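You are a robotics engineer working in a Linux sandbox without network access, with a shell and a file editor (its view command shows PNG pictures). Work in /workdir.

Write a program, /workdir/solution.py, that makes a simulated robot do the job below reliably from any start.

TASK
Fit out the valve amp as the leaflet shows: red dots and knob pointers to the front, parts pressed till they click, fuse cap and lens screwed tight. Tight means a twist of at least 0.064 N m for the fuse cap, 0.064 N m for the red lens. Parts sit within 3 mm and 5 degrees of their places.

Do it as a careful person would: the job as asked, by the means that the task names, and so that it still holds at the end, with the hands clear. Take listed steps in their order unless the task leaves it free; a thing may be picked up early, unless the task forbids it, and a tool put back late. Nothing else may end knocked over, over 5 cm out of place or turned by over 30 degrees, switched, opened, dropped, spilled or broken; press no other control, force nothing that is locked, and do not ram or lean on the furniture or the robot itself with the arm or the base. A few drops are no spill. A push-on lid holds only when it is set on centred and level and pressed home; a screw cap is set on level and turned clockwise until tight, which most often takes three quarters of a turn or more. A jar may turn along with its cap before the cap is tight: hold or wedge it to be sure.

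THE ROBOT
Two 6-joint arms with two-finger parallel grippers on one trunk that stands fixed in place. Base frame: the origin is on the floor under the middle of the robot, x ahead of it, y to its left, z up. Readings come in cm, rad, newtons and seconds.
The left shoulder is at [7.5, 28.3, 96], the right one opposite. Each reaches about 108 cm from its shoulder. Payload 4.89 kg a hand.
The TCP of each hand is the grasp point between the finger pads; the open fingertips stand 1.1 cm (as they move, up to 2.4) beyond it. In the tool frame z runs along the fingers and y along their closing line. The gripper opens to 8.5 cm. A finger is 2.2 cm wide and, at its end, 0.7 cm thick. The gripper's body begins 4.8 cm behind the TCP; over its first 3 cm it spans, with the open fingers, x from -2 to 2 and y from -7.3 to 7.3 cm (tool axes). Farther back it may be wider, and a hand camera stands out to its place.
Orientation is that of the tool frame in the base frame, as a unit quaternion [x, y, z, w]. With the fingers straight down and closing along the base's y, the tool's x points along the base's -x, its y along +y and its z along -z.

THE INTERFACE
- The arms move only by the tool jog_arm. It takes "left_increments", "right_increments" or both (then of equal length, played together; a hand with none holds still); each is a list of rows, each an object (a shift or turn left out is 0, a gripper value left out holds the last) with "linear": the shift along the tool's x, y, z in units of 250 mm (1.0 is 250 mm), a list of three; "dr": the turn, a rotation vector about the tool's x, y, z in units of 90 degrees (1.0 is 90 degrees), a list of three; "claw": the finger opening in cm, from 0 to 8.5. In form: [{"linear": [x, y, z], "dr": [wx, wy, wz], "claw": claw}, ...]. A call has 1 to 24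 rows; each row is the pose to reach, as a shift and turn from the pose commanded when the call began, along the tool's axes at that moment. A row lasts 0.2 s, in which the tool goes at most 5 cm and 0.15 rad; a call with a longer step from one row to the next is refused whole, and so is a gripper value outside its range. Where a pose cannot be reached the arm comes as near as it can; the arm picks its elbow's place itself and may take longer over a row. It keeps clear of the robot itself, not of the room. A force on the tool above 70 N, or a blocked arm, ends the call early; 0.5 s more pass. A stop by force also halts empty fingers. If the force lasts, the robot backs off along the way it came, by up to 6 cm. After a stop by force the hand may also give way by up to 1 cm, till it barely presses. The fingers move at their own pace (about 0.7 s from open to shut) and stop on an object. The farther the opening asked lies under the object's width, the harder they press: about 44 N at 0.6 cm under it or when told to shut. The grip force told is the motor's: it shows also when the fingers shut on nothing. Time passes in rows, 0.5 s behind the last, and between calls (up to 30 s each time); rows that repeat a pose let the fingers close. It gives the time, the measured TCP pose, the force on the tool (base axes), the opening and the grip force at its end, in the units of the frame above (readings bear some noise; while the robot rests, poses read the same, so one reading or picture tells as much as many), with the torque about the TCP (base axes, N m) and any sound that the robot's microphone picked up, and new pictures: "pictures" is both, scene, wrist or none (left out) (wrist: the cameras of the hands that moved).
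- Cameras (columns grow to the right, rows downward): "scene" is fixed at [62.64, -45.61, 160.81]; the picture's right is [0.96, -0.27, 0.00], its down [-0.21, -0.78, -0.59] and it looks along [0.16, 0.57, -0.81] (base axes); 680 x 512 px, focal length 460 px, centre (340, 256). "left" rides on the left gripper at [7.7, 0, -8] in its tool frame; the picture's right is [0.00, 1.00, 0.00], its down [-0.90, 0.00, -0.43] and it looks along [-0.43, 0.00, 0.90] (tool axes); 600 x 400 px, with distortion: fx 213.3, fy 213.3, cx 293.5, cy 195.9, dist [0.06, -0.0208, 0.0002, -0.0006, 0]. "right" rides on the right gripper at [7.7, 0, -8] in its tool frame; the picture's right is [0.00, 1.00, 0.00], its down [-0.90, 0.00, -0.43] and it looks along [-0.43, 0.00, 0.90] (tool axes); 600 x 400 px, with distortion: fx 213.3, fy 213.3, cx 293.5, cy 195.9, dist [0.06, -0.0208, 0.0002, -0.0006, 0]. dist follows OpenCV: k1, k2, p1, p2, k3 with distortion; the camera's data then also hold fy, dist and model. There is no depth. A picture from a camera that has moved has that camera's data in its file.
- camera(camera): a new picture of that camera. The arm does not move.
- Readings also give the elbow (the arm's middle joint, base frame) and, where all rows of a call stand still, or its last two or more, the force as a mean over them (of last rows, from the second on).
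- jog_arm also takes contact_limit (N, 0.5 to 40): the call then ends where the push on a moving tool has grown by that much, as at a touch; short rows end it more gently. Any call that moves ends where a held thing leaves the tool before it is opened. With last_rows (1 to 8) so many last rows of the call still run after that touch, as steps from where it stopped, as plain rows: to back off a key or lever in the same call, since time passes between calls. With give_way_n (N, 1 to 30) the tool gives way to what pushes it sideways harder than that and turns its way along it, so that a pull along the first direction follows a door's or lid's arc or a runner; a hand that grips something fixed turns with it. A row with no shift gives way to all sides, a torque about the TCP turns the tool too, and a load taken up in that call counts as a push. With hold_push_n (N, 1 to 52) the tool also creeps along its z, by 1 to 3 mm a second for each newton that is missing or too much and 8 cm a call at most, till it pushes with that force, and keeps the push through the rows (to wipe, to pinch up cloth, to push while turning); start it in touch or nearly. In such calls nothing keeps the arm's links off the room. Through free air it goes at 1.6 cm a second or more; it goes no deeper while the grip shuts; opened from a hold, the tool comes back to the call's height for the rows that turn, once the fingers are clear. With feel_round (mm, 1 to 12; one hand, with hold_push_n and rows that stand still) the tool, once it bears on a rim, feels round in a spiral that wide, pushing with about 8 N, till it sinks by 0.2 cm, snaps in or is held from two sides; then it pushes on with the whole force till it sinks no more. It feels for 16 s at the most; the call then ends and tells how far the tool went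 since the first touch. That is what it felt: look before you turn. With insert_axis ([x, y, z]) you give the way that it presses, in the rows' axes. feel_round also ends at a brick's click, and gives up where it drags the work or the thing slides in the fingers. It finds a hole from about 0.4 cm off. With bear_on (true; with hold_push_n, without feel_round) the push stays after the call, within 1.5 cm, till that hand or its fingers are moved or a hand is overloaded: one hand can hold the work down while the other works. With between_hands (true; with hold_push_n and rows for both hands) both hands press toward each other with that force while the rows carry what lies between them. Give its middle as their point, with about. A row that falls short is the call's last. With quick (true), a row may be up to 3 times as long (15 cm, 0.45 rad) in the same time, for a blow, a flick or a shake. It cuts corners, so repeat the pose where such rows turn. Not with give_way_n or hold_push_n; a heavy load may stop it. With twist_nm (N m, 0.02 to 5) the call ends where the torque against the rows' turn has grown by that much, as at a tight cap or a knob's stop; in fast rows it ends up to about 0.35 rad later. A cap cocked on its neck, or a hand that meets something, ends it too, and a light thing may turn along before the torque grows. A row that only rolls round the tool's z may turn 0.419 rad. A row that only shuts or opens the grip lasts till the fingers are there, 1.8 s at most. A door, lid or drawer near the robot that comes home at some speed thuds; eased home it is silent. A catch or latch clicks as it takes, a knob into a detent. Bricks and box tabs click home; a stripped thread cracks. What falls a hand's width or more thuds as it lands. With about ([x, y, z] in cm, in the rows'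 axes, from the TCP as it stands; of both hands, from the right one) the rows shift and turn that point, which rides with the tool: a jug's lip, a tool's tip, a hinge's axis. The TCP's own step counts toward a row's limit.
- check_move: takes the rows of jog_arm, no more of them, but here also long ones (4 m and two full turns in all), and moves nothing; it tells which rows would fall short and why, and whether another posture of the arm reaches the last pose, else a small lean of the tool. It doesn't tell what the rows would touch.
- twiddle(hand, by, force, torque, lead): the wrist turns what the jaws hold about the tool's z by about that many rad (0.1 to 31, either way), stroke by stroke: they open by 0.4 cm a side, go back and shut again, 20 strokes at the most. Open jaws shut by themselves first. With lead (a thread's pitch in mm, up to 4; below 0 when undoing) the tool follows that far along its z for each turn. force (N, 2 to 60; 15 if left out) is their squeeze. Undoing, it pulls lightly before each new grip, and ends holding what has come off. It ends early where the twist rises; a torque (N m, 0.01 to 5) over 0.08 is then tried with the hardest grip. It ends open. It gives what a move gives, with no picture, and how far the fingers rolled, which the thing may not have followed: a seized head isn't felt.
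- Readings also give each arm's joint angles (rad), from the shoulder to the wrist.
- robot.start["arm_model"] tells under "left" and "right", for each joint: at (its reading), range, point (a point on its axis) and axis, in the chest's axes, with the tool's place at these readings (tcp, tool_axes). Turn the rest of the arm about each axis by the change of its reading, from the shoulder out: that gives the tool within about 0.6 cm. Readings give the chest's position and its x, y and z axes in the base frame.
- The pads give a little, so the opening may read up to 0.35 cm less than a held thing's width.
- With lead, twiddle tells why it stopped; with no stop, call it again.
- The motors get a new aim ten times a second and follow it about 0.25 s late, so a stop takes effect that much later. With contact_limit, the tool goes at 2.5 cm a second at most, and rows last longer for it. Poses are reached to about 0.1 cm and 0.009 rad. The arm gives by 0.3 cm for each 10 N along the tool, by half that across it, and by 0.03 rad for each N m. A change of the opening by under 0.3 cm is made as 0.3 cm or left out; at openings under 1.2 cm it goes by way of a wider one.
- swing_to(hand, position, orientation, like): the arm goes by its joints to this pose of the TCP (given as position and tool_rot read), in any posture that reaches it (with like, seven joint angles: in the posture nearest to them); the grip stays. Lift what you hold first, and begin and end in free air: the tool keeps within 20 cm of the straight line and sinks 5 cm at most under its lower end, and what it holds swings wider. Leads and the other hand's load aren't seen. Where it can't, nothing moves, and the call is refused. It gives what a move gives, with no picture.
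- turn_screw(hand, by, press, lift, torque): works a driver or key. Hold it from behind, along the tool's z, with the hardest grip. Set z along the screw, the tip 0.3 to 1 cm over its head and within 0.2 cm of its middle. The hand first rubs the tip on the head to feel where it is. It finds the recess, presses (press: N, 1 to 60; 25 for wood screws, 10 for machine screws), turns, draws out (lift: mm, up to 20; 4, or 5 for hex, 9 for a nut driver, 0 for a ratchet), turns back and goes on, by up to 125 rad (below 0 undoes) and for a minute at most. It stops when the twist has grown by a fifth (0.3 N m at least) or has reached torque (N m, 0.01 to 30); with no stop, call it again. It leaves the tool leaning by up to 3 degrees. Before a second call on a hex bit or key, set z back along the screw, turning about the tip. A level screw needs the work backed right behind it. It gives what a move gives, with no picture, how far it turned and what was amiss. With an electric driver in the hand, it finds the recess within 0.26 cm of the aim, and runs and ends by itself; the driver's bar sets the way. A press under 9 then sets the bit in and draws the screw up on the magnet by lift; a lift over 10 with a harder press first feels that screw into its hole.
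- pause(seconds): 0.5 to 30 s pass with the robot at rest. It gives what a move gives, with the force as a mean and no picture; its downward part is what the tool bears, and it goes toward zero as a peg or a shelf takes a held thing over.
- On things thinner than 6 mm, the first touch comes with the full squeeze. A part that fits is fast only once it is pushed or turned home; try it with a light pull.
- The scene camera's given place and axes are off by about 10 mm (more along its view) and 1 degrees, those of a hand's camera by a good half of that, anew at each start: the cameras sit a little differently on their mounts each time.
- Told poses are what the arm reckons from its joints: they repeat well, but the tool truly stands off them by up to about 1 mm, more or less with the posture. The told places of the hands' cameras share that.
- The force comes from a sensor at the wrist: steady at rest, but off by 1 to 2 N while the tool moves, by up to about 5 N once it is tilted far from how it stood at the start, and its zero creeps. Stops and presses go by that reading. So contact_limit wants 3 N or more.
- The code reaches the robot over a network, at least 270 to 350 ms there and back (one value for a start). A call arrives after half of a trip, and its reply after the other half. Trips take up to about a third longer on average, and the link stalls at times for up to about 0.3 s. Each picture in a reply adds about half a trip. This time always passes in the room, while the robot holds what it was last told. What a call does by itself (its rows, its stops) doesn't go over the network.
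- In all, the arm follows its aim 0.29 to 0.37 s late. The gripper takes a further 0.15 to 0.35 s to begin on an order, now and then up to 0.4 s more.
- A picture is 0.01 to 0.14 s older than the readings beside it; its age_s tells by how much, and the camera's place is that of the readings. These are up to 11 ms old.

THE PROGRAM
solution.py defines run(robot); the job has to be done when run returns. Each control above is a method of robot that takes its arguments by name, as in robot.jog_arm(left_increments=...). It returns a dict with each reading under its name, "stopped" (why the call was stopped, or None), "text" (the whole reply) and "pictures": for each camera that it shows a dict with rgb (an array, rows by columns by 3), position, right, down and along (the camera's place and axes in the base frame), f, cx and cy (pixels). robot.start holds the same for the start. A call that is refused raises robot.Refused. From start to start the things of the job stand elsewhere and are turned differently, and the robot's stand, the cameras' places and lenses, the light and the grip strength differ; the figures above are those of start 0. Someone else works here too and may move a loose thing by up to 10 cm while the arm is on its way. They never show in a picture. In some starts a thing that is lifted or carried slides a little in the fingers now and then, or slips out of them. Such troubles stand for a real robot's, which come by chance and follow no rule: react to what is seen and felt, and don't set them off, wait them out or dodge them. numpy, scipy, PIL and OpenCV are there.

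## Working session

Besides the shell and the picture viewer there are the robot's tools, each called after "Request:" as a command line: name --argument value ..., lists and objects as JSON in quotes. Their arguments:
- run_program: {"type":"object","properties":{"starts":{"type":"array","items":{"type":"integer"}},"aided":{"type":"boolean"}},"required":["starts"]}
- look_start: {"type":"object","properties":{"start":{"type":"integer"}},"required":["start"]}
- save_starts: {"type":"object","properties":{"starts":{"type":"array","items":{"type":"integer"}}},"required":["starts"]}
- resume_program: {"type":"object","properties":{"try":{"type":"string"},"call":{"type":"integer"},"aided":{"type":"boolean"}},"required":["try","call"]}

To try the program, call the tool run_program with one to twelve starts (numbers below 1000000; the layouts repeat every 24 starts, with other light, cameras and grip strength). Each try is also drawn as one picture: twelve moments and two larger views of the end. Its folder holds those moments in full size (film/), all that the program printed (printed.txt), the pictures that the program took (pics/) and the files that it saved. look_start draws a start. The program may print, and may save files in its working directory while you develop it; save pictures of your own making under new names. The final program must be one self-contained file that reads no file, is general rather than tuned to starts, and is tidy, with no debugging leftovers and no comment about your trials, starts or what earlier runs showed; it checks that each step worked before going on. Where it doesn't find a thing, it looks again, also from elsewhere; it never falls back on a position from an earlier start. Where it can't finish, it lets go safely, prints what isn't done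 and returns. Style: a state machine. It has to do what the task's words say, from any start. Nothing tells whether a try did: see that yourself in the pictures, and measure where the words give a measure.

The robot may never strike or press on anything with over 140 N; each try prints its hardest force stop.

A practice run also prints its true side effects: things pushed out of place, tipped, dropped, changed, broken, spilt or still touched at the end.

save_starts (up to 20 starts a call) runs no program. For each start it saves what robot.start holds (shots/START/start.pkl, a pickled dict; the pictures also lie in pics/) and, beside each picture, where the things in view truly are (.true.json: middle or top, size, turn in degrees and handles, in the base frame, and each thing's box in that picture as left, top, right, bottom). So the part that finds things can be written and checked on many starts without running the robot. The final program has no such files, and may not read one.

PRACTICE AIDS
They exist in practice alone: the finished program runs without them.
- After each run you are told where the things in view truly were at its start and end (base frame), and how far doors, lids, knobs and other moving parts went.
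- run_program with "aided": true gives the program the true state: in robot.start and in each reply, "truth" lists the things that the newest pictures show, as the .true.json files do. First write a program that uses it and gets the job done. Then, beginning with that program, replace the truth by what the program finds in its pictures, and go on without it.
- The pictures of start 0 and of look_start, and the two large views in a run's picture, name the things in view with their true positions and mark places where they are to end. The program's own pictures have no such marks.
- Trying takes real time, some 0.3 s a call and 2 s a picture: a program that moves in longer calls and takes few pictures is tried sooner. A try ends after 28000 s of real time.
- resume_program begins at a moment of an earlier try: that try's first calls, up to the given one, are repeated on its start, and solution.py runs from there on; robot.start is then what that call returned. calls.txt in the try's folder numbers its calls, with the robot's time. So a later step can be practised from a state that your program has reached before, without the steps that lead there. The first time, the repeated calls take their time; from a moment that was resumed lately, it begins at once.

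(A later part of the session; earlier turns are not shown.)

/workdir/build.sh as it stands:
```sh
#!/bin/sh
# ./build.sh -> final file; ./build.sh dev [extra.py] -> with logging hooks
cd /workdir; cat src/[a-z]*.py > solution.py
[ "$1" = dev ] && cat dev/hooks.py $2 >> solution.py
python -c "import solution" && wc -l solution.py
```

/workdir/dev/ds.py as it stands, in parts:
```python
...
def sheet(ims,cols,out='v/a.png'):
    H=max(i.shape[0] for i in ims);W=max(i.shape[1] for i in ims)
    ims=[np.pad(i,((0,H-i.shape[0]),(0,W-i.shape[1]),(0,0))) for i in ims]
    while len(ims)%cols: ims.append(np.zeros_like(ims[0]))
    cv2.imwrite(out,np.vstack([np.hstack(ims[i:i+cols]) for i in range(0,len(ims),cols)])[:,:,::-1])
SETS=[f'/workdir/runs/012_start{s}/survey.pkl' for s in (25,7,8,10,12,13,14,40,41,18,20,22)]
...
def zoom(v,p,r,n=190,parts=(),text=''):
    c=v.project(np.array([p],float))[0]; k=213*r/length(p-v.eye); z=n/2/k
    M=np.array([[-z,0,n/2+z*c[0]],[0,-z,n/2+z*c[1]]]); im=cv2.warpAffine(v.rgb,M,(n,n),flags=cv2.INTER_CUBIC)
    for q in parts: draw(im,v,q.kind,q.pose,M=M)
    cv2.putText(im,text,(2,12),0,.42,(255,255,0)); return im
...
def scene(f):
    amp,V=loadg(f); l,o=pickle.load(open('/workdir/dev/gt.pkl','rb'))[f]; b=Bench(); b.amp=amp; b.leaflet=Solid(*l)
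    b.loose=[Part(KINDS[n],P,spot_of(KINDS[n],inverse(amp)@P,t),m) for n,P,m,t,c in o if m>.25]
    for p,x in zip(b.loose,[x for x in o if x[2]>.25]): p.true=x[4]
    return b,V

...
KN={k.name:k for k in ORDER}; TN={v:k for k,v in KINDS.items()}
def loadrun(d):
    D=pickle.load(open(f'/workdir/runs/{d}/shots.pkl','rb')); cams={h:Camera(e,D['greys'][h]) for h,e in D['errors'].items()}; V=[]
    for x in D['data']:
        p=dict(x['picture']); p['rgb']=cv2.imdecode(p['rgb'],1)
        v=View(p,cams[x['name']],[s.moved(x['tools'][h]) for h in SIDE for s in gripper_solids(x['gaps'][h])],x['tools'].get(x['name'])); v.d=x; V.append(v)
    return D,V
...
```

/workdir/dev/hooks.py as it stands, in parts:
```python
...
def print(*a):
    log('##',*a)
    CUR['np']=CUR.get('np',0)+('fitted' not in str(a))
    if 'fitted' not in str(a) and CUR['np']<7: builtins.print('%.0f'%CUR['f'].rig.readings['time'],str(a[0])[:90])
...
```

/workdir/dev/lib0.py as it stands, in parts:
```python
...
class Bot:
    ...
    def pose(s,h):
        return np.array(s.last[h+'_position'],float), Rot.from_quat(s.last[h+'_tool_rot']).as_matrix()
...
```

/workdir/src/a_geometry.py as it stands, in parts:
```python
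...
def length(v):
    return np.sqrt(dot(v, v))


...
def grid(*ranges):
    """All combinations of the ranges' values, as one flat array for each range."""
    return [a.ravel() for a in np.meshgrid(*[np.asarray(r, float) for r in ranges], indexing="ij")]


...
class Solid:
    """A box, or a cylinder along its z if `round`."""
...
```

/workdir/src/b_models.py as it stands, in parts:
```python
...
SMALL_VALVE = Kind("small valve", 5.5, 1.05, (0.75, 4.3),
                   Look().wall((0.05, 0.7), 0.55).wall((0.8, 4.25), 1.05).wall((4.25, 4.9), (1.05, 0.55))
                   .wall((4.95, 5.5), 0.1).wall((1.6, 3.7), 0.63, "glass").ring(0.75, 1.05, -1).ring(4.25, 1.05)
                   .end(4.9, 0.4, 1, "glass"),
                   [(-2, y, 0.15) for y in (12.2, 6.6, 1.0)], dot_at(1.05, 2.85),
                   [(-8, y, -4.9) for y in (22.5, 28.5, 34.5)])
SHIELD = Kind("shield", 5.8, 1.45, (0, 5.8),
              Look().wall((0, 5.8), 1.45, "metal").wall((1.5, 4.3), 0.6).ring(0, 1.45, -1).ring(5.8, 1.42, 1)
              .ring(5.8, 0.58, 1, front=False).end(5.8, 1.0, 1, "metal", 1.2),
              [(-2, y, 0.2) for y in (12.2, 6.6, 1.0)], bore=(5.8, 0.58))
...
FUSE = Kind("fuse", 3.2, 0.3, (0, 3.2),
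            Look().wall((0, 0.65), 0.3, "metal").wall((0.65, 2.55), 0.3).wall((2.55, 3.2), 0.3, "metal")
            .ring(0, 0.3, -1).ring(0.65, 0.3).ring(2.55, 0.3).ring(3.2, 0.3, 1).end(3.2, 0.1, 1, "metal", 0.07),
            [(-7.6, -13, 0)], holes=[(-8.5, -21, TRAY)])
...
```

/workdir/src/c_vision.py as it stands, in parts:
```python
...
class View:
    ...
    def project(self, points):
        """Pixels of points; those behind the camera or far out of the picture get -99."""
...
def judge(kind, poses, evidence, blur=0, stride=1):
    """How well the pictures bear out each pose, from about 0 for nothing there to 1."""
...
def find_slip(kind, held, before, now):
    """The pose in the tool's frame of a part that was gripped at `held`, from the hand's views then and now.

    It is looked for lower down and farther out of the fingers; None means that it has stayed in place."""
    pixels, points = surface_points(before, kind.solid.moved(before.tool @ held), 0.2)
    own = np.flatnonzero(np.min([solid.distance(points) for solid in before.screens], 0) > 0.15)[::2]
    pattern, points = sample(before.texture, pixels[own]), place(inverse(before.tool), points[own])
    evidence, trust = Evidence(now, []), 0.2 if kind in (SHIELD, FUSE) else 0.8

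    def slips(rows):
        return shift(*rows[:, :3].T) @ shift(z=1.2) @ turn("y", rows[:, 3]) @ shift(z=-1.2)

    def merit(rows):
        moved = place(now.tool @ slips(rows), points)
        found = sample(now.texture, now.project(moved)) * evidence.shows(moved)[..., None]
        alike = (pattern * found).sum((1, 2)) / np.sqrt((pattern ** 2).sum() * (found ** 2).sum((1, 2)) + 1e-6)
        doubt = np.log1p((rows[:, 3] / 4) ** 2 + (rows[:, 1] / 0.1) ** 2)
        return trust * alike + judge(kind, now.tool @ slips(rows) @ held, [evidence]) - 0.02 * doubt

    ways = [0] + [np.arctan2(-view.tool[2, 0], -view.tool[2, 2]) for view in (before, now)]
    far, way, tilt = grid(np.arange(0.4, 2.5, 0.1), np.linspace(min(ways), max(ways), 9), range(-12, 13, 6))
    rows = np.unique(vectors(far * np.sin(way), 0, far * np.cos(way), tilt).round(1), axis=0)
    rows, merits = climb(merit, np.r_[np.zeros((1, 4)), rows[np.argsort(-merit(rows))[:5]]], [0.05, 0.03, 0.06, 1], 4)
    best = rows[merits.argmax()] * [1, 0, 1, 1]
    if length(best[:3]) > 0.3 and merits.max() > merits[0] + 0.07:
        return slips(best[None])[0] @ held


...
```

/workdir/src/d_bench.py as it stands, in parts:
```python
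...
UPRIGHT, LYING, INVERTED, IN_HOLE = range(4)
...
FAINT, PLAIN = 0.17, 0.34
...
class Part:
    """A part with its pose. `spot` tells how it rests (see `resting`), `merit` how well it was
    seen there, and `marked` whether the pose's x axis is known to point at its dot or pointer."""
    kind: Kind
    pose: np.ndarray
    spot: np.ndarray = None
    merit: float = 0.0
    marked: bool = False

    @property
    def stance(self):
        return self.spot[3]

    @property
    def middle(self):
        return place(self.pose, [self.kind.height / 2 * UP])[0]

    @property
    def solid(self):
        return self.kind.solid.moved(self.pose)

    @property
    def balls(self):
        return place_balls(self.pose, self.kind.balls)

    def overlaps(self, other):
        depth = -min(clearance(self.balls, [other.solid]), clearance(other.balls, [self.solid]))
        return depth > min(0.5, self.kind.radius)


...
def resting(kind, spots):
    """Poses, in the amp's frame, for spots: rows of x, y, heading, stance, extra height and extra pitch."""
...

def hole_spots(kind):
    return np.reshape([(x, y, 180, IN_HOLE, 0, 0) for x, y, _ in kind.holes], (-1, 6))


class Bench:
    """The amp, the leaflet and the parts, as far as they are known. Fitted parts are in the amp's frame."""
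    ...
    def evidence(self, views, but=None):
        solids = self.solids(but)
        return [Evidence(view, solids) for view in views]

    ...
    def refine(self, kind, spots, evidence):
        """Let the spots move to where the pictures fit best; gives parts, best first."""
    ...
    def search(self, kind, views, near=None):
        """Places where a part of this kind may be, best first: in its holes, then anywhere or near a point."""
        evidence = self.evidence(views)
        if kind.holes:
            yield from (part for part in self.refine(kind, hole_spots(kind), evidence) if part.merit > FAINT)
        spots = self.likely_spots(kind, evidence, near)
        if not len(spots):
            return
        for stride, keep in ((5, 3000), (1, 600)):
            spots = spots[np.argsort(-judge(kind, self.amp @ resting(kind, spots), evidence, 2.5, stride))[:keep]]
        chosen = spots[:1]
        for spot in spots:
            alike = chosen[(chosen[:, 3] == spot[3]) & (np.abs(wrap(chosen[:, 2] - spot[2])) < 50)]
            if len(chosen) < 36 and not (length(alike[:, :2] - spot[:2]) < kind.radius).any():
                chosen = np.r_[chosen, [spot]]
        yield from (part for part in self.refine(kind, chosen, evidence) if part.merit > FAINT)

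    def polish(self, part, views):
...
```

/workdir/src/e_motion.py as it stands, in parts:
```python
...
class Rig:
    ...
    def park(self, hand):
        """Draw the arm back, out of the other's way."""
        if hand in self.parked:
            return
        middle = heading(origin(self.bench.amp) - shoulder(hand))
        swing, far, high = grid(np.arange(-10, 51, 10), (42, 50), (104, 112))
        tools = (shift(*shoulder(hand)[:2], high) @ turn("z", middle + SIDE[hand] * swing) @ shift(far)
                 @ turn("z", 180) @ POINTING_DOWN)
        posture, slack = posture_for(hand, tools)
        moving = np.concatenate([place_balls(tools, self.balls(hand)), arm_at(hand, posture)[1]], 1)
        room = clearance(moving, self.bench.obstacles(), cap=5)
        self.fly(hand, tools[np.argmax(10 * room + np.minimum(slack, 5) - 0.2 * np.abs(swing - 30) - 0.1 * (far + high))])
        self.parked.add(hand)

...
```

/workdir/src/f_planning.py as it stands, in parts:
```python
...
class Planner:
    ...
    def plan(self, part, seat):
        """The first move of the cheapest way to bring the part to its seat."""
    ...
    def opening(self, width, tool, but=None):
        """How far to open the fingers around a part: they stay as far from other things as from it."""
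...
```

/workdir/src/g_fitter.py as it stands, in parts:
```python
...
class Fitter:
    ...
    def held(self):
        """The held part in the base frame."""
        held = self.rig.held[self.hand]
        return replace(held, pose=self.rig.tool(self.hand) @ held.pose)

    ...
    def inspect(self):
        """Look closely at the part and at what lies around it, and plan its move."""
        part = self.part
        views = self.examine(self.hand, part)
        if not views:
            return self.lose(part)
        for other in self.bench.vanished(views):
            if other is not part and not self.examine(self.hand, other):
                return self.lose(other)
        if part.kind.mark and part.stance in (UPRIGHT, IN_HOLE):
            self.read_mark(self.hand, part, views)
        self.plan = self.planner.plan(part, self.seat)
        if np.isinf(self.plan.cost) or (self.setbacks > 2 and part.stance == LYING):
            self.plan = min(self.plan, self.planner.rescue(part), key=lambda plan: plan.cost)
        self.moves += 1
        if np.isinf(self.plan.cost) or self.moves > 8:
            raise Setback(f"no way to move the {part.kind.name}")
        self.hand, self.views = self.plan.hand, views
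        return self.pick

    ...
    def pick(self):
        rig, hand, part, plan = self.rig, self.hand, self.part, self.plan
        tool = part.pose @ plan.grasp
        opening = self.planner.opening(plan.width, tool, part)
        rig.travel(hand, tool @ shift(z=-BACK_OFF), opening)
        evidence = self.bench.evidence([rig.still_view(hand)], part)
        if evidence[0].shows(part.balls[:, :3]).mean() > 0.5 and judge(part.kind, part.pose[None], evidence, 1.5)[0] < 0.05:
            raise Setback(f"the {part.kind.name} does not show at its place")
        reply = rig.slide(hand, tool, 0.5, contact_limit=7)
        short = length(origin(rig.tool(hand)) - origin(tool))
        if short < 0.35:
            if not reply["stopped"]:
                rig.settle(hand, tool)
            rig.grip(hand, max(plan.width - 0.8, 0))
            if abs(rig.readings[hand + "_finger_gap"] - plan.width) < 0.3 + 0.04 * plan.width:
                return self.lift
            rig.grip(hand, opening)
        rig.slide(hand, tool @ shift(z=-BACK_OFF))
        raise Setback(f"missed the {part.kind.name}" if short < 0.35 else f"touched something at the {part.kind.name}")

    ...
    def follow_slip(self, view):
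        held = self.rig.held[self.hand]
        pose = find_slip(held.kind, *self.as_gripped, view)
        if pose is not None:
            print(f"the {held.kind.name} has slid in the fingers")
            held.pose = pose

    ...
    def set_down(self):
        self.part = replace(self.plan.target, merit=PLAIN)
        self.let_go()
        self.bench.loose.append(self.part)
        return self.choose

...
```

```bash
cd /workdir && python - <<'E'
import re
def sub(f,a,b):
    s=open(f).read(); assert s.count(a)==1,(f,a,s.count(a)); open(f,'w').write(s.replace(a,b))
sub('src/e_motion.py',"grid(np.arange(-10, 51, 10), (42, 50), (104, 112))","grid(np.arange(-10, 61, 10), (42, 50), (104, 112))")
sub('src/e_motion.py',"np.abs(swing - 30)","np.abs(swing - 50)")
sub('src/d_bench.py',"    marked: bool = False\n","    marked: bool = False\n    misses: int = 0\n")
sub('src/d_bench.py',"""seen there, and `marked` whether the pose's x axis is known to point at its dot or pointer.\"\"\"""",
"""seen there, `marked` whether the pose's x axis is known to point at its dot or pointer, and
    `misses` how often a hand has failed to take it from there.\"\"\"""")
sub('src/g_fitter.py',"(self.setbacks > 2 and part.stance == LYING)","(part.misses % 3 == 2 and part.stance == LYING)")
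sub('src/g_fitter.py',"""        opening = self.planner.opening(plan.width, tool, part)
        rig.travel""","""        opening = self.planner.opening(plan.width, tool, part)
        part.misses += 1
        rig.travel""")
sub('src/g_fitter.py',"replace(self.plan.target, merit=PLAIN)","replace(self.plan.target, merit=PLAIN, misses=0)")
sub('src/g_fitter.py',"pose = find_slip(held.kind, *self.as_gripped, view)\n","pose = None if held.kind is FUSE else find_slip(held.kind, *self.as_gripped, view)\n")
sub('src/c_vision.py',"0.2 if kind in (SHIELD, FUSE) else 0.8","0.2 if kind is SHIELD else 0.8")
E
cat > dev/x_screw.py <<'E'
def setup(f): f.jobs=f.jobs[-3:]
E
./build.sh dev dev/x_screw.py
```

```text
2085 solution.py
```

Request:
run_program --starts '[0,22]' --aided true

```text
start 0: the program ran to its end; ended at 385 s after 217 calls; force stops 0; side effects: none; picture: runs/018_start0/film.png
truly, at the start (base frame, cm): mains fuse middle [73.0, -12.5, 76.1], turned -90.0 degrees; black power valve middle [88.5, 43.5, 79.2], turned -65.0 degrees; black power valve middle [88.5, 37.0, 79.2], turned -120.0 degrees; brown rectifier valve middle [88.5, 30.5, 79.2], turned -75.0 degrees; can capacitor middle [80.3, 53.3, 75.6], turned 176.0 degrees; can capacitor middle [74.7, 53.2, 75.6], turned 179.0 degrees; small valve middle [73.5, 43.0, 77.5], turned -70.0 degrees; valve shield middle [70.9, -16.1, 77.4], turned 87.0 degrees; small valve middle [73.5, 37.0, 77.5], turned -115.0 degrees; valve shield middle [98.8, -16.1, 75.4], turned 30.0 degrees; small valve middle [73.5, 31.0, 77.5], turned -60.0 degrees; valve shield middle [87.9, -10.7, 75.9], turned 165.0 degrees; cream knob middle [84.3, -11.5, 75.3], turned -60.0 degrees; cream knob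 middle [84.3, -16.9, 75.3], turned -130.0 degrees; cream knob middle [84.3, -22.3, 75.3], turned -105.0 degrees; cream knob middle [78.8, -11.5, 75.3], turned -40.0 degrees
truly, at the end (base frame, cm): black power valve middle [88.5, 43.5, 79.2], turned -65.0 degrees; black power valve middle [88.5, 37.0, 79.2], turned -120.0 degrees; brown rectifier valve middle [88.5, 30.5, 79.2], turned -75.0 degrees; can capacitor middle [80.3, 53.3, 75.6], turned 176.0 degrees; can capacitor middle [74.7, 53.2, 75.6], turned 179.0 degrees; small valve middle [73.5, 43.0, 77.5], turned -70.0 degrees; valve shield middle [70.9, -16.1, 77.4], turned 87.0 degrees; small valve middle [73.5, 37.0, 77.5], turned -115.0 degrees; valve shield middle [98.8, -16.1, 75.4], turned 30.0 degrees; small valve middle [73.5, 31.0, 77.5], turned -60.0 degrees; valve shield middle [87.9, -10.7, 75.9], turned 165.0 degrees; cream knob middle [84.3, -11.5, 75.3], turned -60.0 degrees; cream knob middle [84.3, -16.9, 75.3], turned -130.0 degrees; cream knob middle [84.3, -22.3, 75.3], turned -105.0 degrees; cream knob middle [78.8, -11.5, 75.3], turned -40.0 degrees; fuse cap middle [73.9, -4.5, 82.4], turned 126.0 degrees
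244 screw: jog_arm was refused: row 1 steps farther than a row can; nothing moved
248 the fuse cap has slid in the fingers
260 enter: the fuse cap meets nothing at its place
274 enter: the fuse cap meets nothing at its place
288 enter: the fuse cap meets nothing at its place
301 enter: the fuse cap meets nothing at its place
END notes 12 fitted 1 t 384.6 cpu32

start 22: the program ran to its end; ended at 3381 s after 2013 calls; force stops 0; side effects: none; picture: runs/018_start22/film.png
truly, at the start (base frame, cm): mains fuse middle [68.0, -12.5, 76.1], turned -90.0 degrees; black power valve middle [83.5, 43.5, 79.2], turned -65.0 degrees; black power valve middle [83.5, 37.0, 79.2], turned -120.0 degrees; brown rectifier valve middle [83.5, 30.5, 79.2], turned -75.0 degrees; can capacitor middle [69.7, 39.6, 77.0], turned 85.0 degrees; can capacitor middle [70.5, 52.7, 75.6], turned 176.0 degrees; small valve middle [68.5, 43.0, 77.5], turned -70.0 degrees; valve shield middle [68.0, -17.8, 75.9], turned -20.0 degrees; small valve middle [68.5, 37.0, 77.5], turned -115.0 degrees; valve shield middle [92.7, -17.3, 75.4], turned 172.0 degrees; small valve middle [68.5, 31.0, 77.5], turned -60.0 degrees; valve shield middle [84.6, -17.5, 75.9], turned -134.0 degrees; cream knob middle [81.0, -12.5, 75.3], turned -67.0 degrees; cream knob middle [79.3, -16.9, 75.3], turned -130.0 degrees; cream knob middle [79.3, -22.3, 75.3], turned -105.0 degrees; cream knob middle [73.8, -11.5, 75.3], turned -40.0 degrees
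truly, at the end (base frame, cm): black power valve middle [83.6, 43.5, 79.2], turned -65.0 degrees; black power valve middle [83.6, 37.0, 79.2], turned -120.0 degrees; brown rectifier valve middle [83.6, 30.5, 79.2], turned -75.0 degrees; can capacitor middle [69.7, 39.6, 77.0], turned 85.0 degrees; can capacitor middle [70.5, 52.7, 75.6], turned 176.0 degrees; small valve middle [68.6, 43.0, 77.5], turned -70.0 degrees; valve shield middle [67.8, -18.5, 75.9], turned -19.0 degrees; small valve middle [68.6, 37.0, 77.5], turned -115.0 degrees; valve shield middle [92.7, -17.3, 75.4], turned 172.0 degrees; small valve middle [68.6, 31.0, 77.5], turned -60.0 degrees; valve shield middle [84.7, -17.5, 75.9], turned -134.0 degrees; cream knob middle [81.0, -12.5, 75.3], turned -67.0 degrees; cream knob middle [79.3, -16.9, 75.3], turned -130.0 degrees; cream knob middle [79.3, -22.3, 75.3], turned -105.0 degrees; cream knob middle [73.8, -11.5, 75.3], turned -40.0 degrees; fuse cap middle [68.9, -4.5, 82.2], turned -109.0 degrees
323 the fuse cap has slid in the fingers
350 the fuse cap is no longer where it was
431 enter: the fuse cap catches on something
445 the fuse cap has slid in the fingers
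555 the fuse cap has slid in the fingers
555 line_up: the fuse cap does not sit right in the fingers
END notes 25 fitted 1 t 3381.2 cpu145
```

```bash
cd /workdir && cut -c1-200 runs/018_start0/log.txt | sed -n 1,60p; echo; cut -c1-200 runs/018_start22/log.txt | sed -n 1,110p
```

```text
  87   amp [81.49  8.51 79.73] -0.0 ['left', 'right'] True
 119   exam r 2 shield [-10.6 -24.6   0.    0.   -0.1   0. ] m0.25 ERR[-0.02 -0.01 -0.05] tilt0
 119   stock cag0.48 rec0.37 pow0.37 pow0.38 cap0.35 cap0.34 kno0.48 kno0.46 kno0.42 kno0.42 fus0.55 len0.43 shi0.39 shi0.37 shi0.25 sma0.30 sma0.27 sma0.22 fus0.27
 129   exam r 2 fuse [ -8.4 -21.  180.    3.    0.    0. ] m0.25 ERR[ 0.06 -0.01  0.05] tilt0
 129   plan 3.1 right tilt0 lean0 tip2.0 w 0.6 -> None
 147   held ERR[-0.03  0.06  0.05] tilt0
 154    call 4.5 F [ 0.8 -0.2  2.3] M0.000 gap 0.64 over-0.02  the force on the tool change
 158 ## fuse fitted
 167   exam r 2 fuse cap [ -3.  -25.4   0.    0.   -0.    0. ] m0.49 
 167   plan 2.2 right tilt0 lean0 tip0.6 w 1.88 -> None
 193   held 
 200    call 4.5 F [-1.1 -1.2  0.3] M0.010 gap 1.88 over0.47  the force on the tool change
 205    press 0@0.35 6@0.34 0@0.44 
 213    call 0.06 F [ 0.4  0.2 -0.1] M-0.010 gap 1.88 over0.31  None
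 238    call 0.06 F [-0.3 -3.2  3.5] M-0.010 gap 1.84 over0.27  None
 239    call 0.06 F [-3.2 -9.1  5.8] M0.010 gap 1.84 over0.26  None
 244 ## screw: jog_arm was refused: row 1 steps farther than a row can; nothing moved
 248 ## the fuse cap has slid in the fingers
 248   held ERR[0.21 0.11 0.22] tilt0
 253   held ERR[ 16.09 -14.97  -4.72] tilt0
 260 ## enter: the fuse cap meets nothing at its place
 263   held ERR[ 16.05 -15.01  -5.73] tilt0
 266   held ERR[ 16.06 -15.01  -4.81] tilt0
 274 ## enter: the fuse cap meets nothing at its place
 277   held ERR[ 16.09 -14.93  -5.76] tilt0
 280   held ERR[ 16.04 -15.01  -4.69] tilt0
 288 ## enter: the fuse cap meets nothing at its place
 291   held ERR[ 16.06 -14.97  -5.57] tilt0
 294   held ERR[ 16.05 -15.05  -4.67] tilt0
 301 ## enter: the fuse cap meets nothing at its place
 304   held ERR[ 16.06 -14.96  -5.76] tilt0
 308   held ERR[ 16.07 -14.95  -4.7 ] tilt0
 315 ## enter: the fuse cap meets nothing at its place
 318   held ERR[ 16.05 -14.96  -5.57] tilt0
 324   held ERR[-1.93  6.99  0.46] tilt0
 329 ## enter: the fuse cap meets nothing at its place
 332   held ERR[-1.94  7.01 -0.48] tilt0
 339   held ERR[ 16.06 -15.    -4.8 ] tilt0
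 346 ## enter: the fuse cap meets nothing at its place
 349   held ERR[ 16.03 -14.99  -5.8 ] tilt0
 353   held ERR[ 16.15 -15.03  -4.65] tilt0
 360 ## enter: the fuse cap meets nothing at its place
 363   held ERR[ 16.06 -15.01  -5.81] tilt0
 366   held ERR[ 16.1  -15.04  -4.7 ] tilt0
 374 ## enter: the fuse cap meets nothing at its place
 374 ## not done: fuse cap, lens

  89   amp [76.48  8.48 79.72] -0.05 ['left', 'right'] True
 127   exam r 3 shield [ 23.  -14.  176.6   1.   -0.1   0.1] m0.30 ERR[ 6.76 11.81  0.02] tilt90
 153   exam l 3 shield [ 10.4  -5.7 450.    1.   -0.   -0.6] m0.29 ERR[ 2.29 20.26  0.03] tilt90
 175   exam l 0 capacitor [ 10.3   5.6 269.6   1.   -0.1  -1.1] m0.34 ERR[ 17.08 -25.5   -0.94] tilt90
 192   exam l 3 capacitor [-6.  44.3 -4.2  1.  -0.   1.3] m0.33 ERR[-0.    0.05 -0.02] tilt90
 192   stock cag0.49 rec0.41 pow0.41 pow0.40 cap0.33 kno0.54 kno0.49 kno0.48 kno0.42 fus0.49 len0.40 shi0.38 shi0.30 shi0.29 sma0.36 sma0.27 sma0.22 fus0.30
 208   exam l 3 capacitor [ -6.9  31.1 175.8   1.   -0.    0.7] m0.29 ERR[-0.12 -0.01 -0.02] tilt90
 208   stock cag0.49 rec0.41 pow0.41 pow0.40 cap0.33 kno0.54 kno0.49 kno0.48 kno0.42 fus0.49 len0.40 shi0.38 shi0.30 shi0.29 sma0.36 sma0.27 sma0.22 fus0.30 cap0.29
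 228   exam r 2 fuse [ -8.4 -21.  180.    3.    0.    0. ] m0.22 ERR[0.06 0.01 0.07] tilt0
 228   plan 3.0 right tilt0 lean0 tip2.0 w 0.6 -> None
 250   held ERR[-0.11  0.09  0.04] tilt1
 254    call 4.5 F [0.7 0.4 0.6] M-0.010 gap 0.65 over1.69  the force on the tool change
 272    press 0@1.45 0@1.20 1@0.95 1@0.65 1@0.43 1@0.15 4@0.04 6@0.04 2@0.04 
 276 ## fuse fitted
 295   exam r 3 fuse cap [ -2.2 -24.5  78.8   1.    0.   -3.1] m0.44 
 295   plan 15.2 right tilt60 lean27 tip1.0 w 1.88 -> [ -2.5   1.  180.    0.    0.    0. ]
 323 ## the fuse cap has slid in the fingers
 323   held ERR[ 0.5  -0.05  0.08] tilt3
 331    call 4.5 F [2.6 0.1 1.9] M0.050 gap 1.87 over0.03  the force on the tool change
 350   exam l 0 fuse cap [ -2.5   1.  180.    0.    0.    0. ] m0.34 
 350 ## the fuse cap is no longer where it was
 382   exam l 3 fuse cap [ -4.8   1.  363.7   1.   -0.3   4.7] m0.33 ERR[-0.12  0.02  0.06] tilt90
 382   stock cag0.49 rec0.41 pow0.41 pow0.40 cap0.33 kno0.54 kno0.49 kno0.48 kno0.42 len0.40 shi0.38 shi0.30 shi0.29 sma0.36 sma0.27 sma0.22 cap0.29 fus0.33
 395   exam l 3 fuse cap [ -4.7   1.  363.9   1.   -0.5   6.1] m0.33 ERR[-0.05  0.01  0.08] tilt90
 395   plan 14.0 left tilt53 lean28 tip1.0 w 1.88 -> [ -9. -27. 180.   0.   0.   0.]
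 424   held ERR[0.01 0.03 0.04] tilt176
 431    call 4.5 F [-1.   0.2  4.1] M-0.020 gap 1.87 over2.59  the force on the tool change
 431 ## enter: the fuse cap catches on something
 435   held ERR[-0.04 -0.04 -0.23] tilt179
 445 ## the fuse cap has slid in the fingers
 445   held ERR[-0.03  0.   -1.25] tilt180
 453    call 4.5 F [-0.6  0.6  1.4] M0.000 gap 1.85 over-1.15  the force on the tool change
 453   FELT 0 ERR[-0.03 -0.26 -0.03] tilt168
 470   exam l 2 fuse cap [ -0.9  37.1 180.    2.    0.    0. ] m0.37 ERR[-0.01 -0.01  0.1 ] tilt180
 470   plan 25.5 left tilt135 lean45 tip1.0 w 1.88 -> [-2. 12. 90.  1.  0.  0.]
 502   held ERR[ 0.01 -0.02 -0.08] tilt90
 506    call 4.5 F [-0.3 -0.3  1. ] M-0.020 gap 1.85 over-0.12  the force on the tool change
 526   exam l 3 fuse cap [-2.  12.2 91.2  1.  -0.1  5.4] m0.36 ERR[0.01 0.14 0.09] tilt101
 526   plan 13.8 left tilt60 lean35 tip1.8 w 1.88 -> [ -9. -27. 180.   0.   0.   0.]
 555 ## the fuse cap has slid in the fingers
 555   held ERR[ 0.52  0.12 -1.54] tilt2
 555 ## line_up: the fuse cap does not sit right in the fingers
 559 ## the fuse cap has slid in the fingers
 559   held ERR[ 0.52  0.12 -1.47] tilt3
 571   held ERR[ 0.06  1.47 -0.64] tilt87
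 576    call 4.5 F [-0.5  0.4 -0.1] M-0.020 gap 1.87 over-0.65  the force on the tool change
 576   FELT 0 ERR[-0.    1.45 -0.04] tilt88
 594   exam l 0 fuse cap [ -2.  24. 270.   1.   0.   0.] m0.34 ERR[2.8  2.08 1.26] tilt90
 594 ## the fuse cap is no longer where it was
 612   stock cag0.49 rec0.41 pow0.41 pow0.40 cap0.33 kno0.54 kno0.49 kno0.48 kno0.42 len0.40 shi0.38 shi0.30 shi0.29 sma0.36 sma0.27 sma0.22 cap0.29 fus0.47
 627   exam l 3 fuse cap [ -4.7  22.  271.8   1.   -0.   -3.1] m0.42 ERR[0.07 0.1  0.06] tilt90
 627   plan 3.1 left tilt90 lean3 tip1.1 w 2.3 -> [ -1.5  23.  180.    1.    0.    0. ]
 651   held ERR[ 0.01 -0.09  0.06] tilt90
 656    call 4.5 F [-0.2  0.1  0.8] M0.010 gap 2.31 over0.05  the force on the tool change
 675   exam l 3 fuse cap [ -1.5  23.2 179.9   1.   -0.   -0.2] m0.42 ERR[0.02 0.01 0.03] tilt90
 675   plan 15.3 left tilt53 lean37 tip1.0 w 1.88 -> [ -9. -27. 180.   0.   0.   0.]
 700 ## pick: missed the fuse cap
 715   exam l 0 fuse cap [ -1.5  23.2 179.9   1.   -0.   -0.2] m0.42 ERR[-2.58 -6.89  0.03] tilt90
 715 ## the fuse cap is no longer where it was
 734   stock cag0.49 rec0.41 pow0.41 pow0.40 cap0.33 kno0.54 kno0.49 kno0.48 kno0.42 len0.40 shi0.38 shi0.30 shi0.29 sma0.36 sma0.27 sma0.22 cap0.29 fus0.33
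 742   exam l 1 fuse cap [  1.   30.2 525.    1.   -0.2  -0.9] m0.31 ERR[-0.09  0.12 -0.15] tilt90
 742   plan 19.7 left tilt90 lean1 tip0.2 w 1.88 -> [ -9. -21. 180.   1.   0.   0.]
 775   held ERR[-0.06  0.02 -0.26] tilt91
 782    call 4.5 F [0.  0.5 1.5] M0.010 gap 1.87 over-0.21  the force on the tool change
 808   exam r 3 fuse cap [ -8.9 -21.1 180.2   1.    0.1   1.8] m0.48 ERR[-0.05  0.05  0.02] tilt90
 808   plan 14.2 left tilt53 lean39 tip1.7 w 1.88 -> [ -9. -27. 180.   0.   0.   0.]
 848   held ERR[0.03 0.04 0.02] tilt2
 854    call 4.5 F [-1.  -0.2 -0.1] M-0.070 gap 1.87 over1.98  the force on the tool change
 854 ## enter: the fuse cap catches on something
 857 ## the fuse cap has slid in the fingers
 857   held ERR[ 0.51  0.01 -2.58] tilt1
 868   held ERR[ 0.31  0.3  -2.55] tilt1
 876    call 4.5 F [-0.7 -0.1  0.2] M-0.110 gap 1.87 over-1.59  the force on the tool change
 876   FELT 0 ERR[ 0.28  0.34 -0.93] tilt1
 894   exam l 2 fuse cap [ -1.3  36.7 180.    0.   -0.    0. ] m0.28 ERR[0.02 0.05 0.05] tilt0
 894   plan 2.3 left tilt0 lean0 tip0.6 w 1.88 -> None
 916   held ERR[-0.01  0.09  0.04] tilt0
 924    call 4.5 F [-0.3  0.   1.1] M-0.020 gap 1.87 over0.43  the force on the tool change
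 930    press 5@0.43 7@0.43 1@0.43 
 939    call 0.06 F [ 2.  -1.6  2.7] M0.010 gap 1.87 over0.38  None
 960    call 0.06 F [-3.3  0.7  1. ] M-0.010 gap 1.87 over0.30  None
 981    call 0.06 F [ 3.1 -0.9  0. ] M0.010 gap 1.87 over0.22  None
1004    call 0.06 F [-3.6  1.4  2.3] M-0.020 gap 1.87 over0.19  None
1026    call 0.06 F [ 5.5 -1.2  0.7] M-0.010 gap 1.87 over0.15  None
1045    call 0.06 F [-9.3  2.4  4. ] M-0.010 gap 1.87 over0.10  None
1066    call 0.06 F [8.7 1.8 0.2] M-0.030 gap 1.87 over0.04  None
1089    call 0.06 F [0.3 0.8 0.2] M-0.060 gap 1.87 over0.04  the torque grew by the amoun
1134   tighten zero0.022 0.020 0.033 0.017 0.020 0.017 0.007 0.023 0.040 0.070 0.003 0.007 0.033 0.023 0.030 0.023 -0.003 False
1150    call 0.06 F [ 1.   1.1 -0.5] M-0.110 gap 1.87 over0.03  the torque grew by the amoun
1194   tighten zero0.021 0.017 0.057 -0.040 -0.067 -0.080 -0.070 -0.080 -0.083 -0.100 False
1204    call 0.06 F [ 0.  -0.1  0.5] M-0.110 gap 1.85 over0.03  the torque grew by the amoun
1249   tighten zero0.022 0.027 -0.000 -0.050 -0.067 -0.067 -0.090 -0.087 -0.077 -0.077 False
1262    call 0.06 F [ 0.3  0.5 -0.5] M-0.140 gap 1.85 over0.01  the torque grew by the amoun
1307   tighten zero0.023 0.033 -0.000 -0.057 -0.050 -0.077 -0.107 -0.040 -0.100 -0.067 False
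1320    call 0.06 F [ 0.   0.3 -0.3] M-0.140 gap 1.85 over0.00  the torque grew by the amoun
1364   tighten zero0.023 0.023 0.003 -0.047 -0.060 -0.077 -0.067 -0.073 -0.063 -0.063 False
1375    call 0.06 F [-0.1  0.7 -0.1] M-0.130 gap 1.85 over0.01  the torque grew by the amoun
1419   tighten zero0.024 0.037 -0.013 -0.057 -0.047 -0.053 -0.097 -0.040 -0.077 -0.077 False
1432    call 0.06 F [0.6 0.  0.2] M-0.140 gap 1.85 over0.00  the torque grew by the amoun
1477   tighten zero0.026 0.050 -0.027 -0.043 -0.037 -0.057 -0.103 -0.077 -0.057 -0.073 False
1490    call 0.06 F [ 0.3 -0.1  0.5] M-0.140 gap 1.85 over0.03  the torque grew by the amoun
1535   tighten zero0.028 0.050 -0.007 -0.013 -0.073 -0.047 -0.093 -0.030 -0.040 -0.063 False
1545    call 0.06 F [-0.6  0.8  0.5] M-0.160 gap 1.85 over0.03  the torque grew by the amoun
1590   tighten zero0.027 0.013 -0.010 -0.033 -0.037 -0.057 -0.073 -0.077 -0.063 -0.073 False
1600    call 0.06 F [0.3 0.6 0.7] M-0.150 gap 1.85 over0.04  the torque grew by the amoun
1645   tighten zero0.026 0.023 -0.000 -0.047 -0.007 -0.053 -0.103 -0.087 -0.037 -0.087 False
1658    call 0.06 F [ 1.1 -0.5 -0.6] M-0.140 gap 1.85 over0.04  the torque grew by the amoun
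1703   tighten zero0.027 0.043 -0.013 -0.050 -0.030 -0.047 -0.090 0.003 -0.040 -0.050 False
1716    call 0.06 F [0.3 0.3 0.5] M-0.180 gap 1.85 over0.07  the torque grew by the amoun
1761   tighten zero0.027 0.023 0.017 -0.030 -0.053 -0.057 -0.067 -0.060 0.003 -0.057 False
```

```bash
cd /workdir && cat > /tmp/r2.py <<'E'
exec(open('dev/ds.py').read())
D,V=loadrun('018_start22')
b=Bench(); b.amp=D['amp']; b.leaflet=Solid(*D['leaflet'])
v=[v for v in V if 200<v.d['time']<230][-1]
L=[Part(KN[n],P,s) for n,P,s in v.d['loose']]
ims=[]
for p in [p for p in L if p.kind is SHIELD][1:]:
    W=sorted([w for w in V if w.d['time']<210 and (w.project(p.middle[None])>20).all() and (w.project(p.middle[None])<w.size-20).all()],key=lambda w:length(w.eye-p.middle))[:4]
    ims+=[zoom(w,p.middle,6,240,[p],'%.0f'%w.d['time']) for w in W]
for c in ([68,-17.8,75.9],[92.7,-17.3,75.4],[84.6,-17.5,75.9]):
    c=np.array(c)
    W=sorted([w for w in V if w.d['time']<100 and (w.project(c[None])>20).all() and (w.project(c[None])<w.size-20).all()],key=lambda w:length(w.eye-c))[:4]
    ims+=[zoom(w,c,6,240,[p for p in L if p.kind is SHIELD],'%.0f'%w.d['time']) for w in W]
sheet(ims,4)
E
python /tmp/r2.py
```

```text
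(no output)
```

View /workdir/v/a.png

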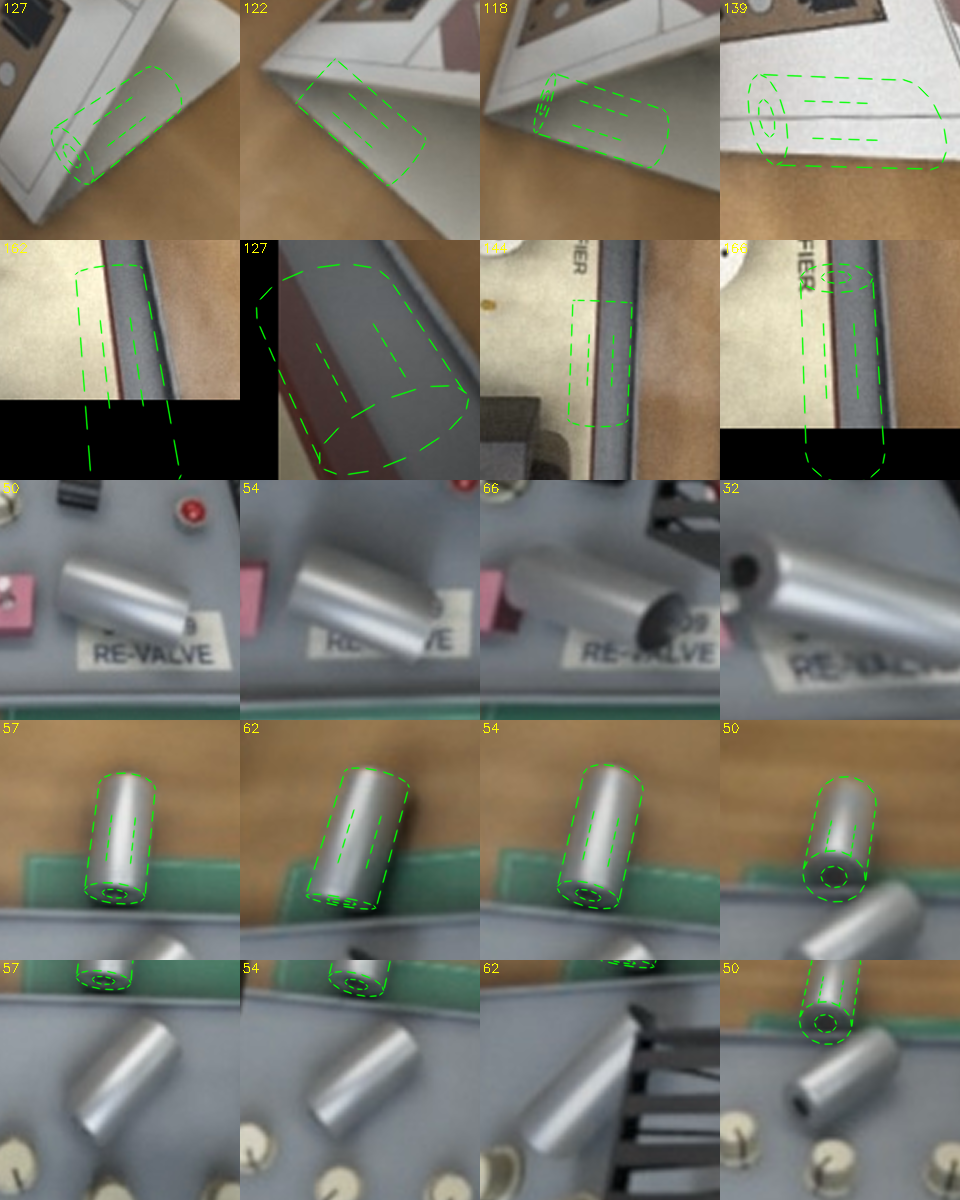

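```bash
cd /workdir && cat dev/det.py | head -50; cat > /tmp/r3.py <<'E'
exec(open('dev/ds.py').read())
D,V=loadrun('018_start22')
b=Bench(); b.amp=D['amp']; b.leaflet=Solid(*D['leaflet'])
v=[v for v in V if 200<v.d['time']<230][-1]
b.loose=[Part(KN[n],P,s) for n,P,s in v.d['loose'] if n not in('shield','small valve','fuse')]
W=[v for v in V if v.d['state'] in('survey','find_amp') and v.d['time']<100 and v.d['name']!='scene']; print(len(W))
t0=time.time()
for p in list(b.search(SHIELD,W))[:14]: print(p.spot.round(1),round(p.merit,2))
print(time.time()-t0)
E
python /tmp/r3.py
```

```text
exec(open('dev/ds.py').read())
from multiprocessing import Pool
def job(f):
    g,V=scene(f); S=[v for v in V if 'target' not in v.d]; b=Bench(); b.amp=g.amp; b.leaflet=g.leaflet; rows=[]
    for kind in (CAGE,RECTIFIER,POWER_VALVE,CAPACITOR,KNOB,LENS,FUSE_CAP,SHIELD,SMALL_VALVE,FUSE):
        t=time.time(); R=b.search(kind,S); out=[]
        for p in R:
            if not any(overlap(p,q) for q in out+b.loose): out.append(p)
        G=[q for q in g.loose if q.kind is kind]
        for p in out:
            q=min(G,key=lambda q:length(p.middle-q.middle)); p.err=length(p.middle-q.middle); p.ang=angle(axis_of(p.pose,'z'),axis_of(q.pose,'z'))
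            p.ok=p.err<.6 and (p.ang<20 or (kind is FUSE and p.ang>160))
        rows.append((kind.name,b.count,time.time()-t,[(p.pose,p.merit,p.stance,p.err,p.ang,p.ok) for p in out]))
        b.loose+=G
    return f,rows
with Pool(2) as p: R=dict(p.map(job,SETS,1))
pickle.dump(R,open('/tmp/det.pkl','wb'))
for k in range(10):
    X=[r[k] for r in R.values()]; n=len([x for x in KINDS.values() if x.name==X[0][0]][0].seats)
    print('%-11s n=%d %.1fs'%(X[0][0],np.mean([x[1] for x in X]),np.mean([x[2] for x in X])),' '.join('%d:%.2f/%.2f'%(sum(c[5] for c in x[3])-n,min([c[1] for c in x[3] if c[5]],default=0),max([c[1] for c in x[3] if not c[5]],default=0)) for x in X).replace('0.','.').replace('0:',''))
16
[ 10.5   3.2 272.1   1.   -0.    3.5] 0.38
[ 16.2 -25.8  -8.2   1.    0.   -3. ] 0.38
[10.5  3.9 90.1  1.  -0.   1.1] 0.37
[ 16.3 -25.8 171.3   1.   -0.    0.7] 0.35
[ 10.5  -5.1 267.7   1.   -0.   -3.7] 0.3
[ 2.410e+01 -1.400e+01  1.763e+02  1.000e+00 -1.000e-01  1.600e+00] 0.29
[ 24.7 -14.  175.3   1.   -0.2   1. ] 0.29
[10.6 -4.8 90.1  1.  -0.  -1.3] 0.29
[ 23.8 -14.   -3.    1.   -0.   -0.4] 0.28
[ 10.5 -12.2  88.7   1.   -0.   -1.8] 0.27
[ 10.5 -12.  268.8   1.   -0.    0.6] 0.27
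[ 25.8 -14.1  -3.4   1.   -0.2  -0.3] 0.27
[  8.2 -26.1 133.5   1.   -0.    2.5] 0.26
[ 8.500e+00 -2.570e+01  3.197e+02  1.000e+00 -1.000e-01 -2.400e+00] 0.26
3.896453857421875
```

```bash
cd /workdir && sed -i "s/'MISS'\*(sum(ok)<len(kind.seats))/'MISS'*int(sum(ok)<len(kind.seats))/" dev/det.py && (python dev/det.py shield,capacitor,small_valve,fuse_cap,fuse "OVERRUN=0"; python dev/det.py shield,capacitor,small_valve,fuse_cap,fuse "OVERRUN=1.5") 2>&1 | tail -12
```

```text
shield      27/25@-4,34 36/32 33/22 35/23 30/30@4,-10 39/23 32/27 37/25 32/26 32/24 32/32@20,12 26/38@10,0 33/24 28/29@10,-12 25/40@11,5
capacitor   30/0 35/24 33/0 30/0 31/30@11,-3 29/0 35/0 31/0 32/0 34/0 32/0 26/28@10,2 32/27 32/28 28/33@10,5
small valve MISS25/23 29/30@11,3 23/26@11,-2 27/27@-11,3 26/30@11,5 28/24 24/33@11,4 29/35@11,11 25/22 23/32@11,4 21/28@11,5 21/34@11,7 20/27@-11,10 25/24@11,31 22/37@11,6
fuse cap    52/0 54/27 55/0 51/0 52/0 53/26 51/35 48/27 53/26 54/40 52/0 51/21 54/0 53/0 47/0
fuse        24/32@-7,17 29/33@12,18 29/34@12,18 29/37@12,18 31/35@12,6 31/42@12,18 30/36@-2,17 28/39@12,30 27/38@12,18 26/32@-7,17 29/31@-6,17 28/35@12,18 20/43@12,18 27/41@12,7 27/38@12,5
shield      26/22 35/23 32/0 32/0 28/24 36/0 31/20 31/23 27/23 MISS30/0 31/17 26/23 32/20 24/0 22/21@10,-5
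capacitor   30/0 34/0 33/0 30/0 31/20 31/0 25/0 30/0 30/0 33/0 30/0 26/0 30/19 32/18 28/26@10,6
small valve MISS25/19 27/23 23/23@11,-2 26/21 26/23 27/23 23/24@11,6 28/23 24/17 23/25@11,4 21/20@11,8 21/23@11,-2 19/19@-11,11 25/20 22/25@11,5
fuse cap    51/0 54/27 55/0 51/0 52/0 53/26 51/26 47/27 54/24 53/39 52/0 50/20 54/0 53/0 47/18
fuse        20/25@-4,32 29/30@-5,16 29/22 29/23 27/27@5,-7 31/25 29/25 28/29@12,37 26/25@11,17 25/28@11,17 29/25 26/28@12,-4 20/29@11,18 24/25@11,17 23/27@21,25
```

```bash
cd /workdir && python - <<'E'
def sub(f,a,b):
    s=open(f).read(); assert s.count(a)==1,(f,a,s.count(a)); open(f,'w').write(s.replace(a,b))
sub('src/d_bench.py','''            spots = spots[np.argsort(-judge(kind, self.amp @ resting(kind, spots), evidence, 2.5, stride))[:keep]]
''','''            merits = judge(kind, self.amp @ resting(kind, spots), evidence, 2.5, stride)
            spots = spots[np.argsort(oddness(spots) - merits)[:keep]]
''')
sub('src/d_bench.py','''        yield from (part for part in self.refine(kind, chosen, evidence) if part.merit > FAINT)
''','''        parts = [part for part in self.refine(kind, chosen, evidence) if part.merit > FAINT]
        yield from sorted(parts, key=lambda part: oddness(part.spot) - part.merit)
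''')
sub('src/d_bench.py','''def hole_spots(kind):''','''def oddness(spots):
    """Loose parts are seldom on the amp or close behind it, where many edges look like theirs."""
    return 0.08 * ((np.abs(spots[..., 0] - 0.7) < 11.7) & (np.abs(spots[..., 1]) < 16.5))


def hole_spots(kind):''')
E
cat > /tmp/r4.py <<'E'
exec(open('dev/ds.py').read())
ims=[]
for f,kind in ((SETS[9],SHIELD),(SETS[0],SMALL_VALVE)):
    g,V=scene(f); S=[v for v in V if 'target' not in v.d]; S=S[:3]+S[3:][::2]+S[4:][::6]
    for p in g.loose:
        if p.kind is kind and p.stance!=IN_HOLE:
            print(p.spot.round(1),judge(kind,p.pose[None],g.evidence(S,p)).round(2))
            W=sorted([w for w in S if (w.project(p.middle[None])>20).all() and (w.project(p.middle[None])<w.size-20).all()],key=lambda w:length(w.eye-p.middle))[:4]
            ims+=[zoom(w,p.middle,6,200,[p]) for w in W]+[np.zeros((200,200,3),np.uint8)]*(4-len(W))
sheet(ims,4)
E
python /tmp/r4.py
```

```text
[   7.6  -26.1 -117.8    1.    -0.     0.2] [0.28]
[ 14.4 -27.6  86.2   1.   -0.   -0.7] [0.29]
[-10.2 -29.8 -95.8   1.    0.   -0.1] [0.25]
[-11.8  27.5  17.1   1.    0.1   2.4] [0.17]
```

View /workdir/v/a.png

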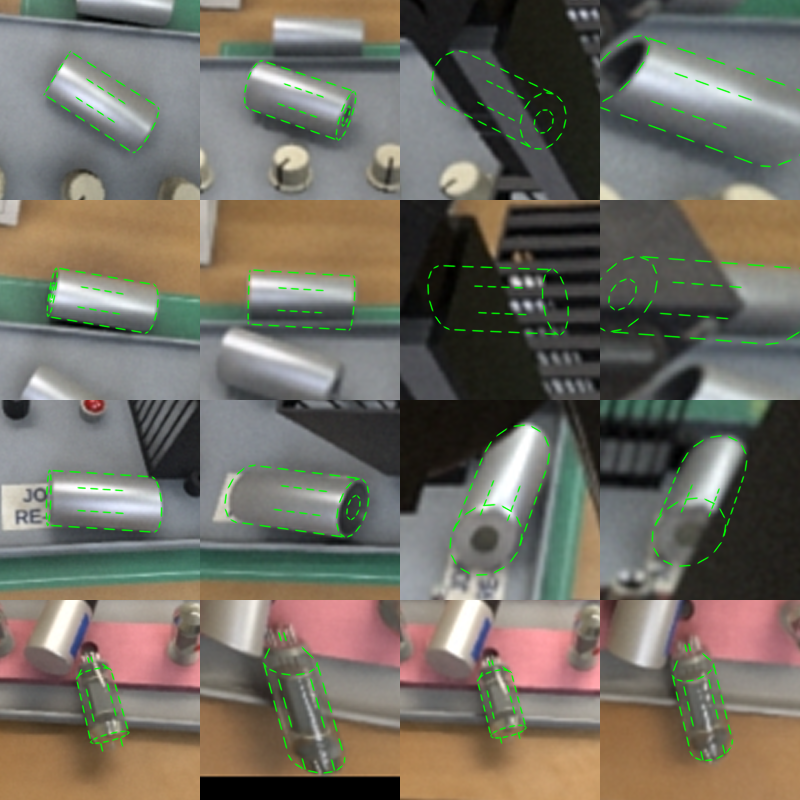

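```bash
cd /workdir && python dev/det.py shield,small_valve "pass" 2>&1 | tail -2; python dev/det.py shield "
PAINTS['shine']=[((0.45,0.02,0.04),(0.2,0.04,0.05))]
SHIELD.look.add(vectors(1.45,0,np.linspace(1,4.8,5)),[3,0,0],[1,0,0],[1,0,0],'shine')" 2>&1 | tail -1
```

```text
shield      26/24 35/28 32/0 31/0 28/21 MISS39/27 30/21 35/22 27/21 MISS31/19 32/0 26/19 32/19 24/0 23/19
small valve 17/20@11,31 26/22 23/23@11,-2 27/19 26/21 28/17 23/19 28/23 24/17 23/17 21/18 21/22@-19,36 19/18@-11,11 25/21 22/22
shield      29/24 37/26 36/0 36/22 29/23 38/0 35/25 40/26 21/24@-10,-27 32/20 36/22 27/0 23/22@-10,-29 27/23 27/0
```

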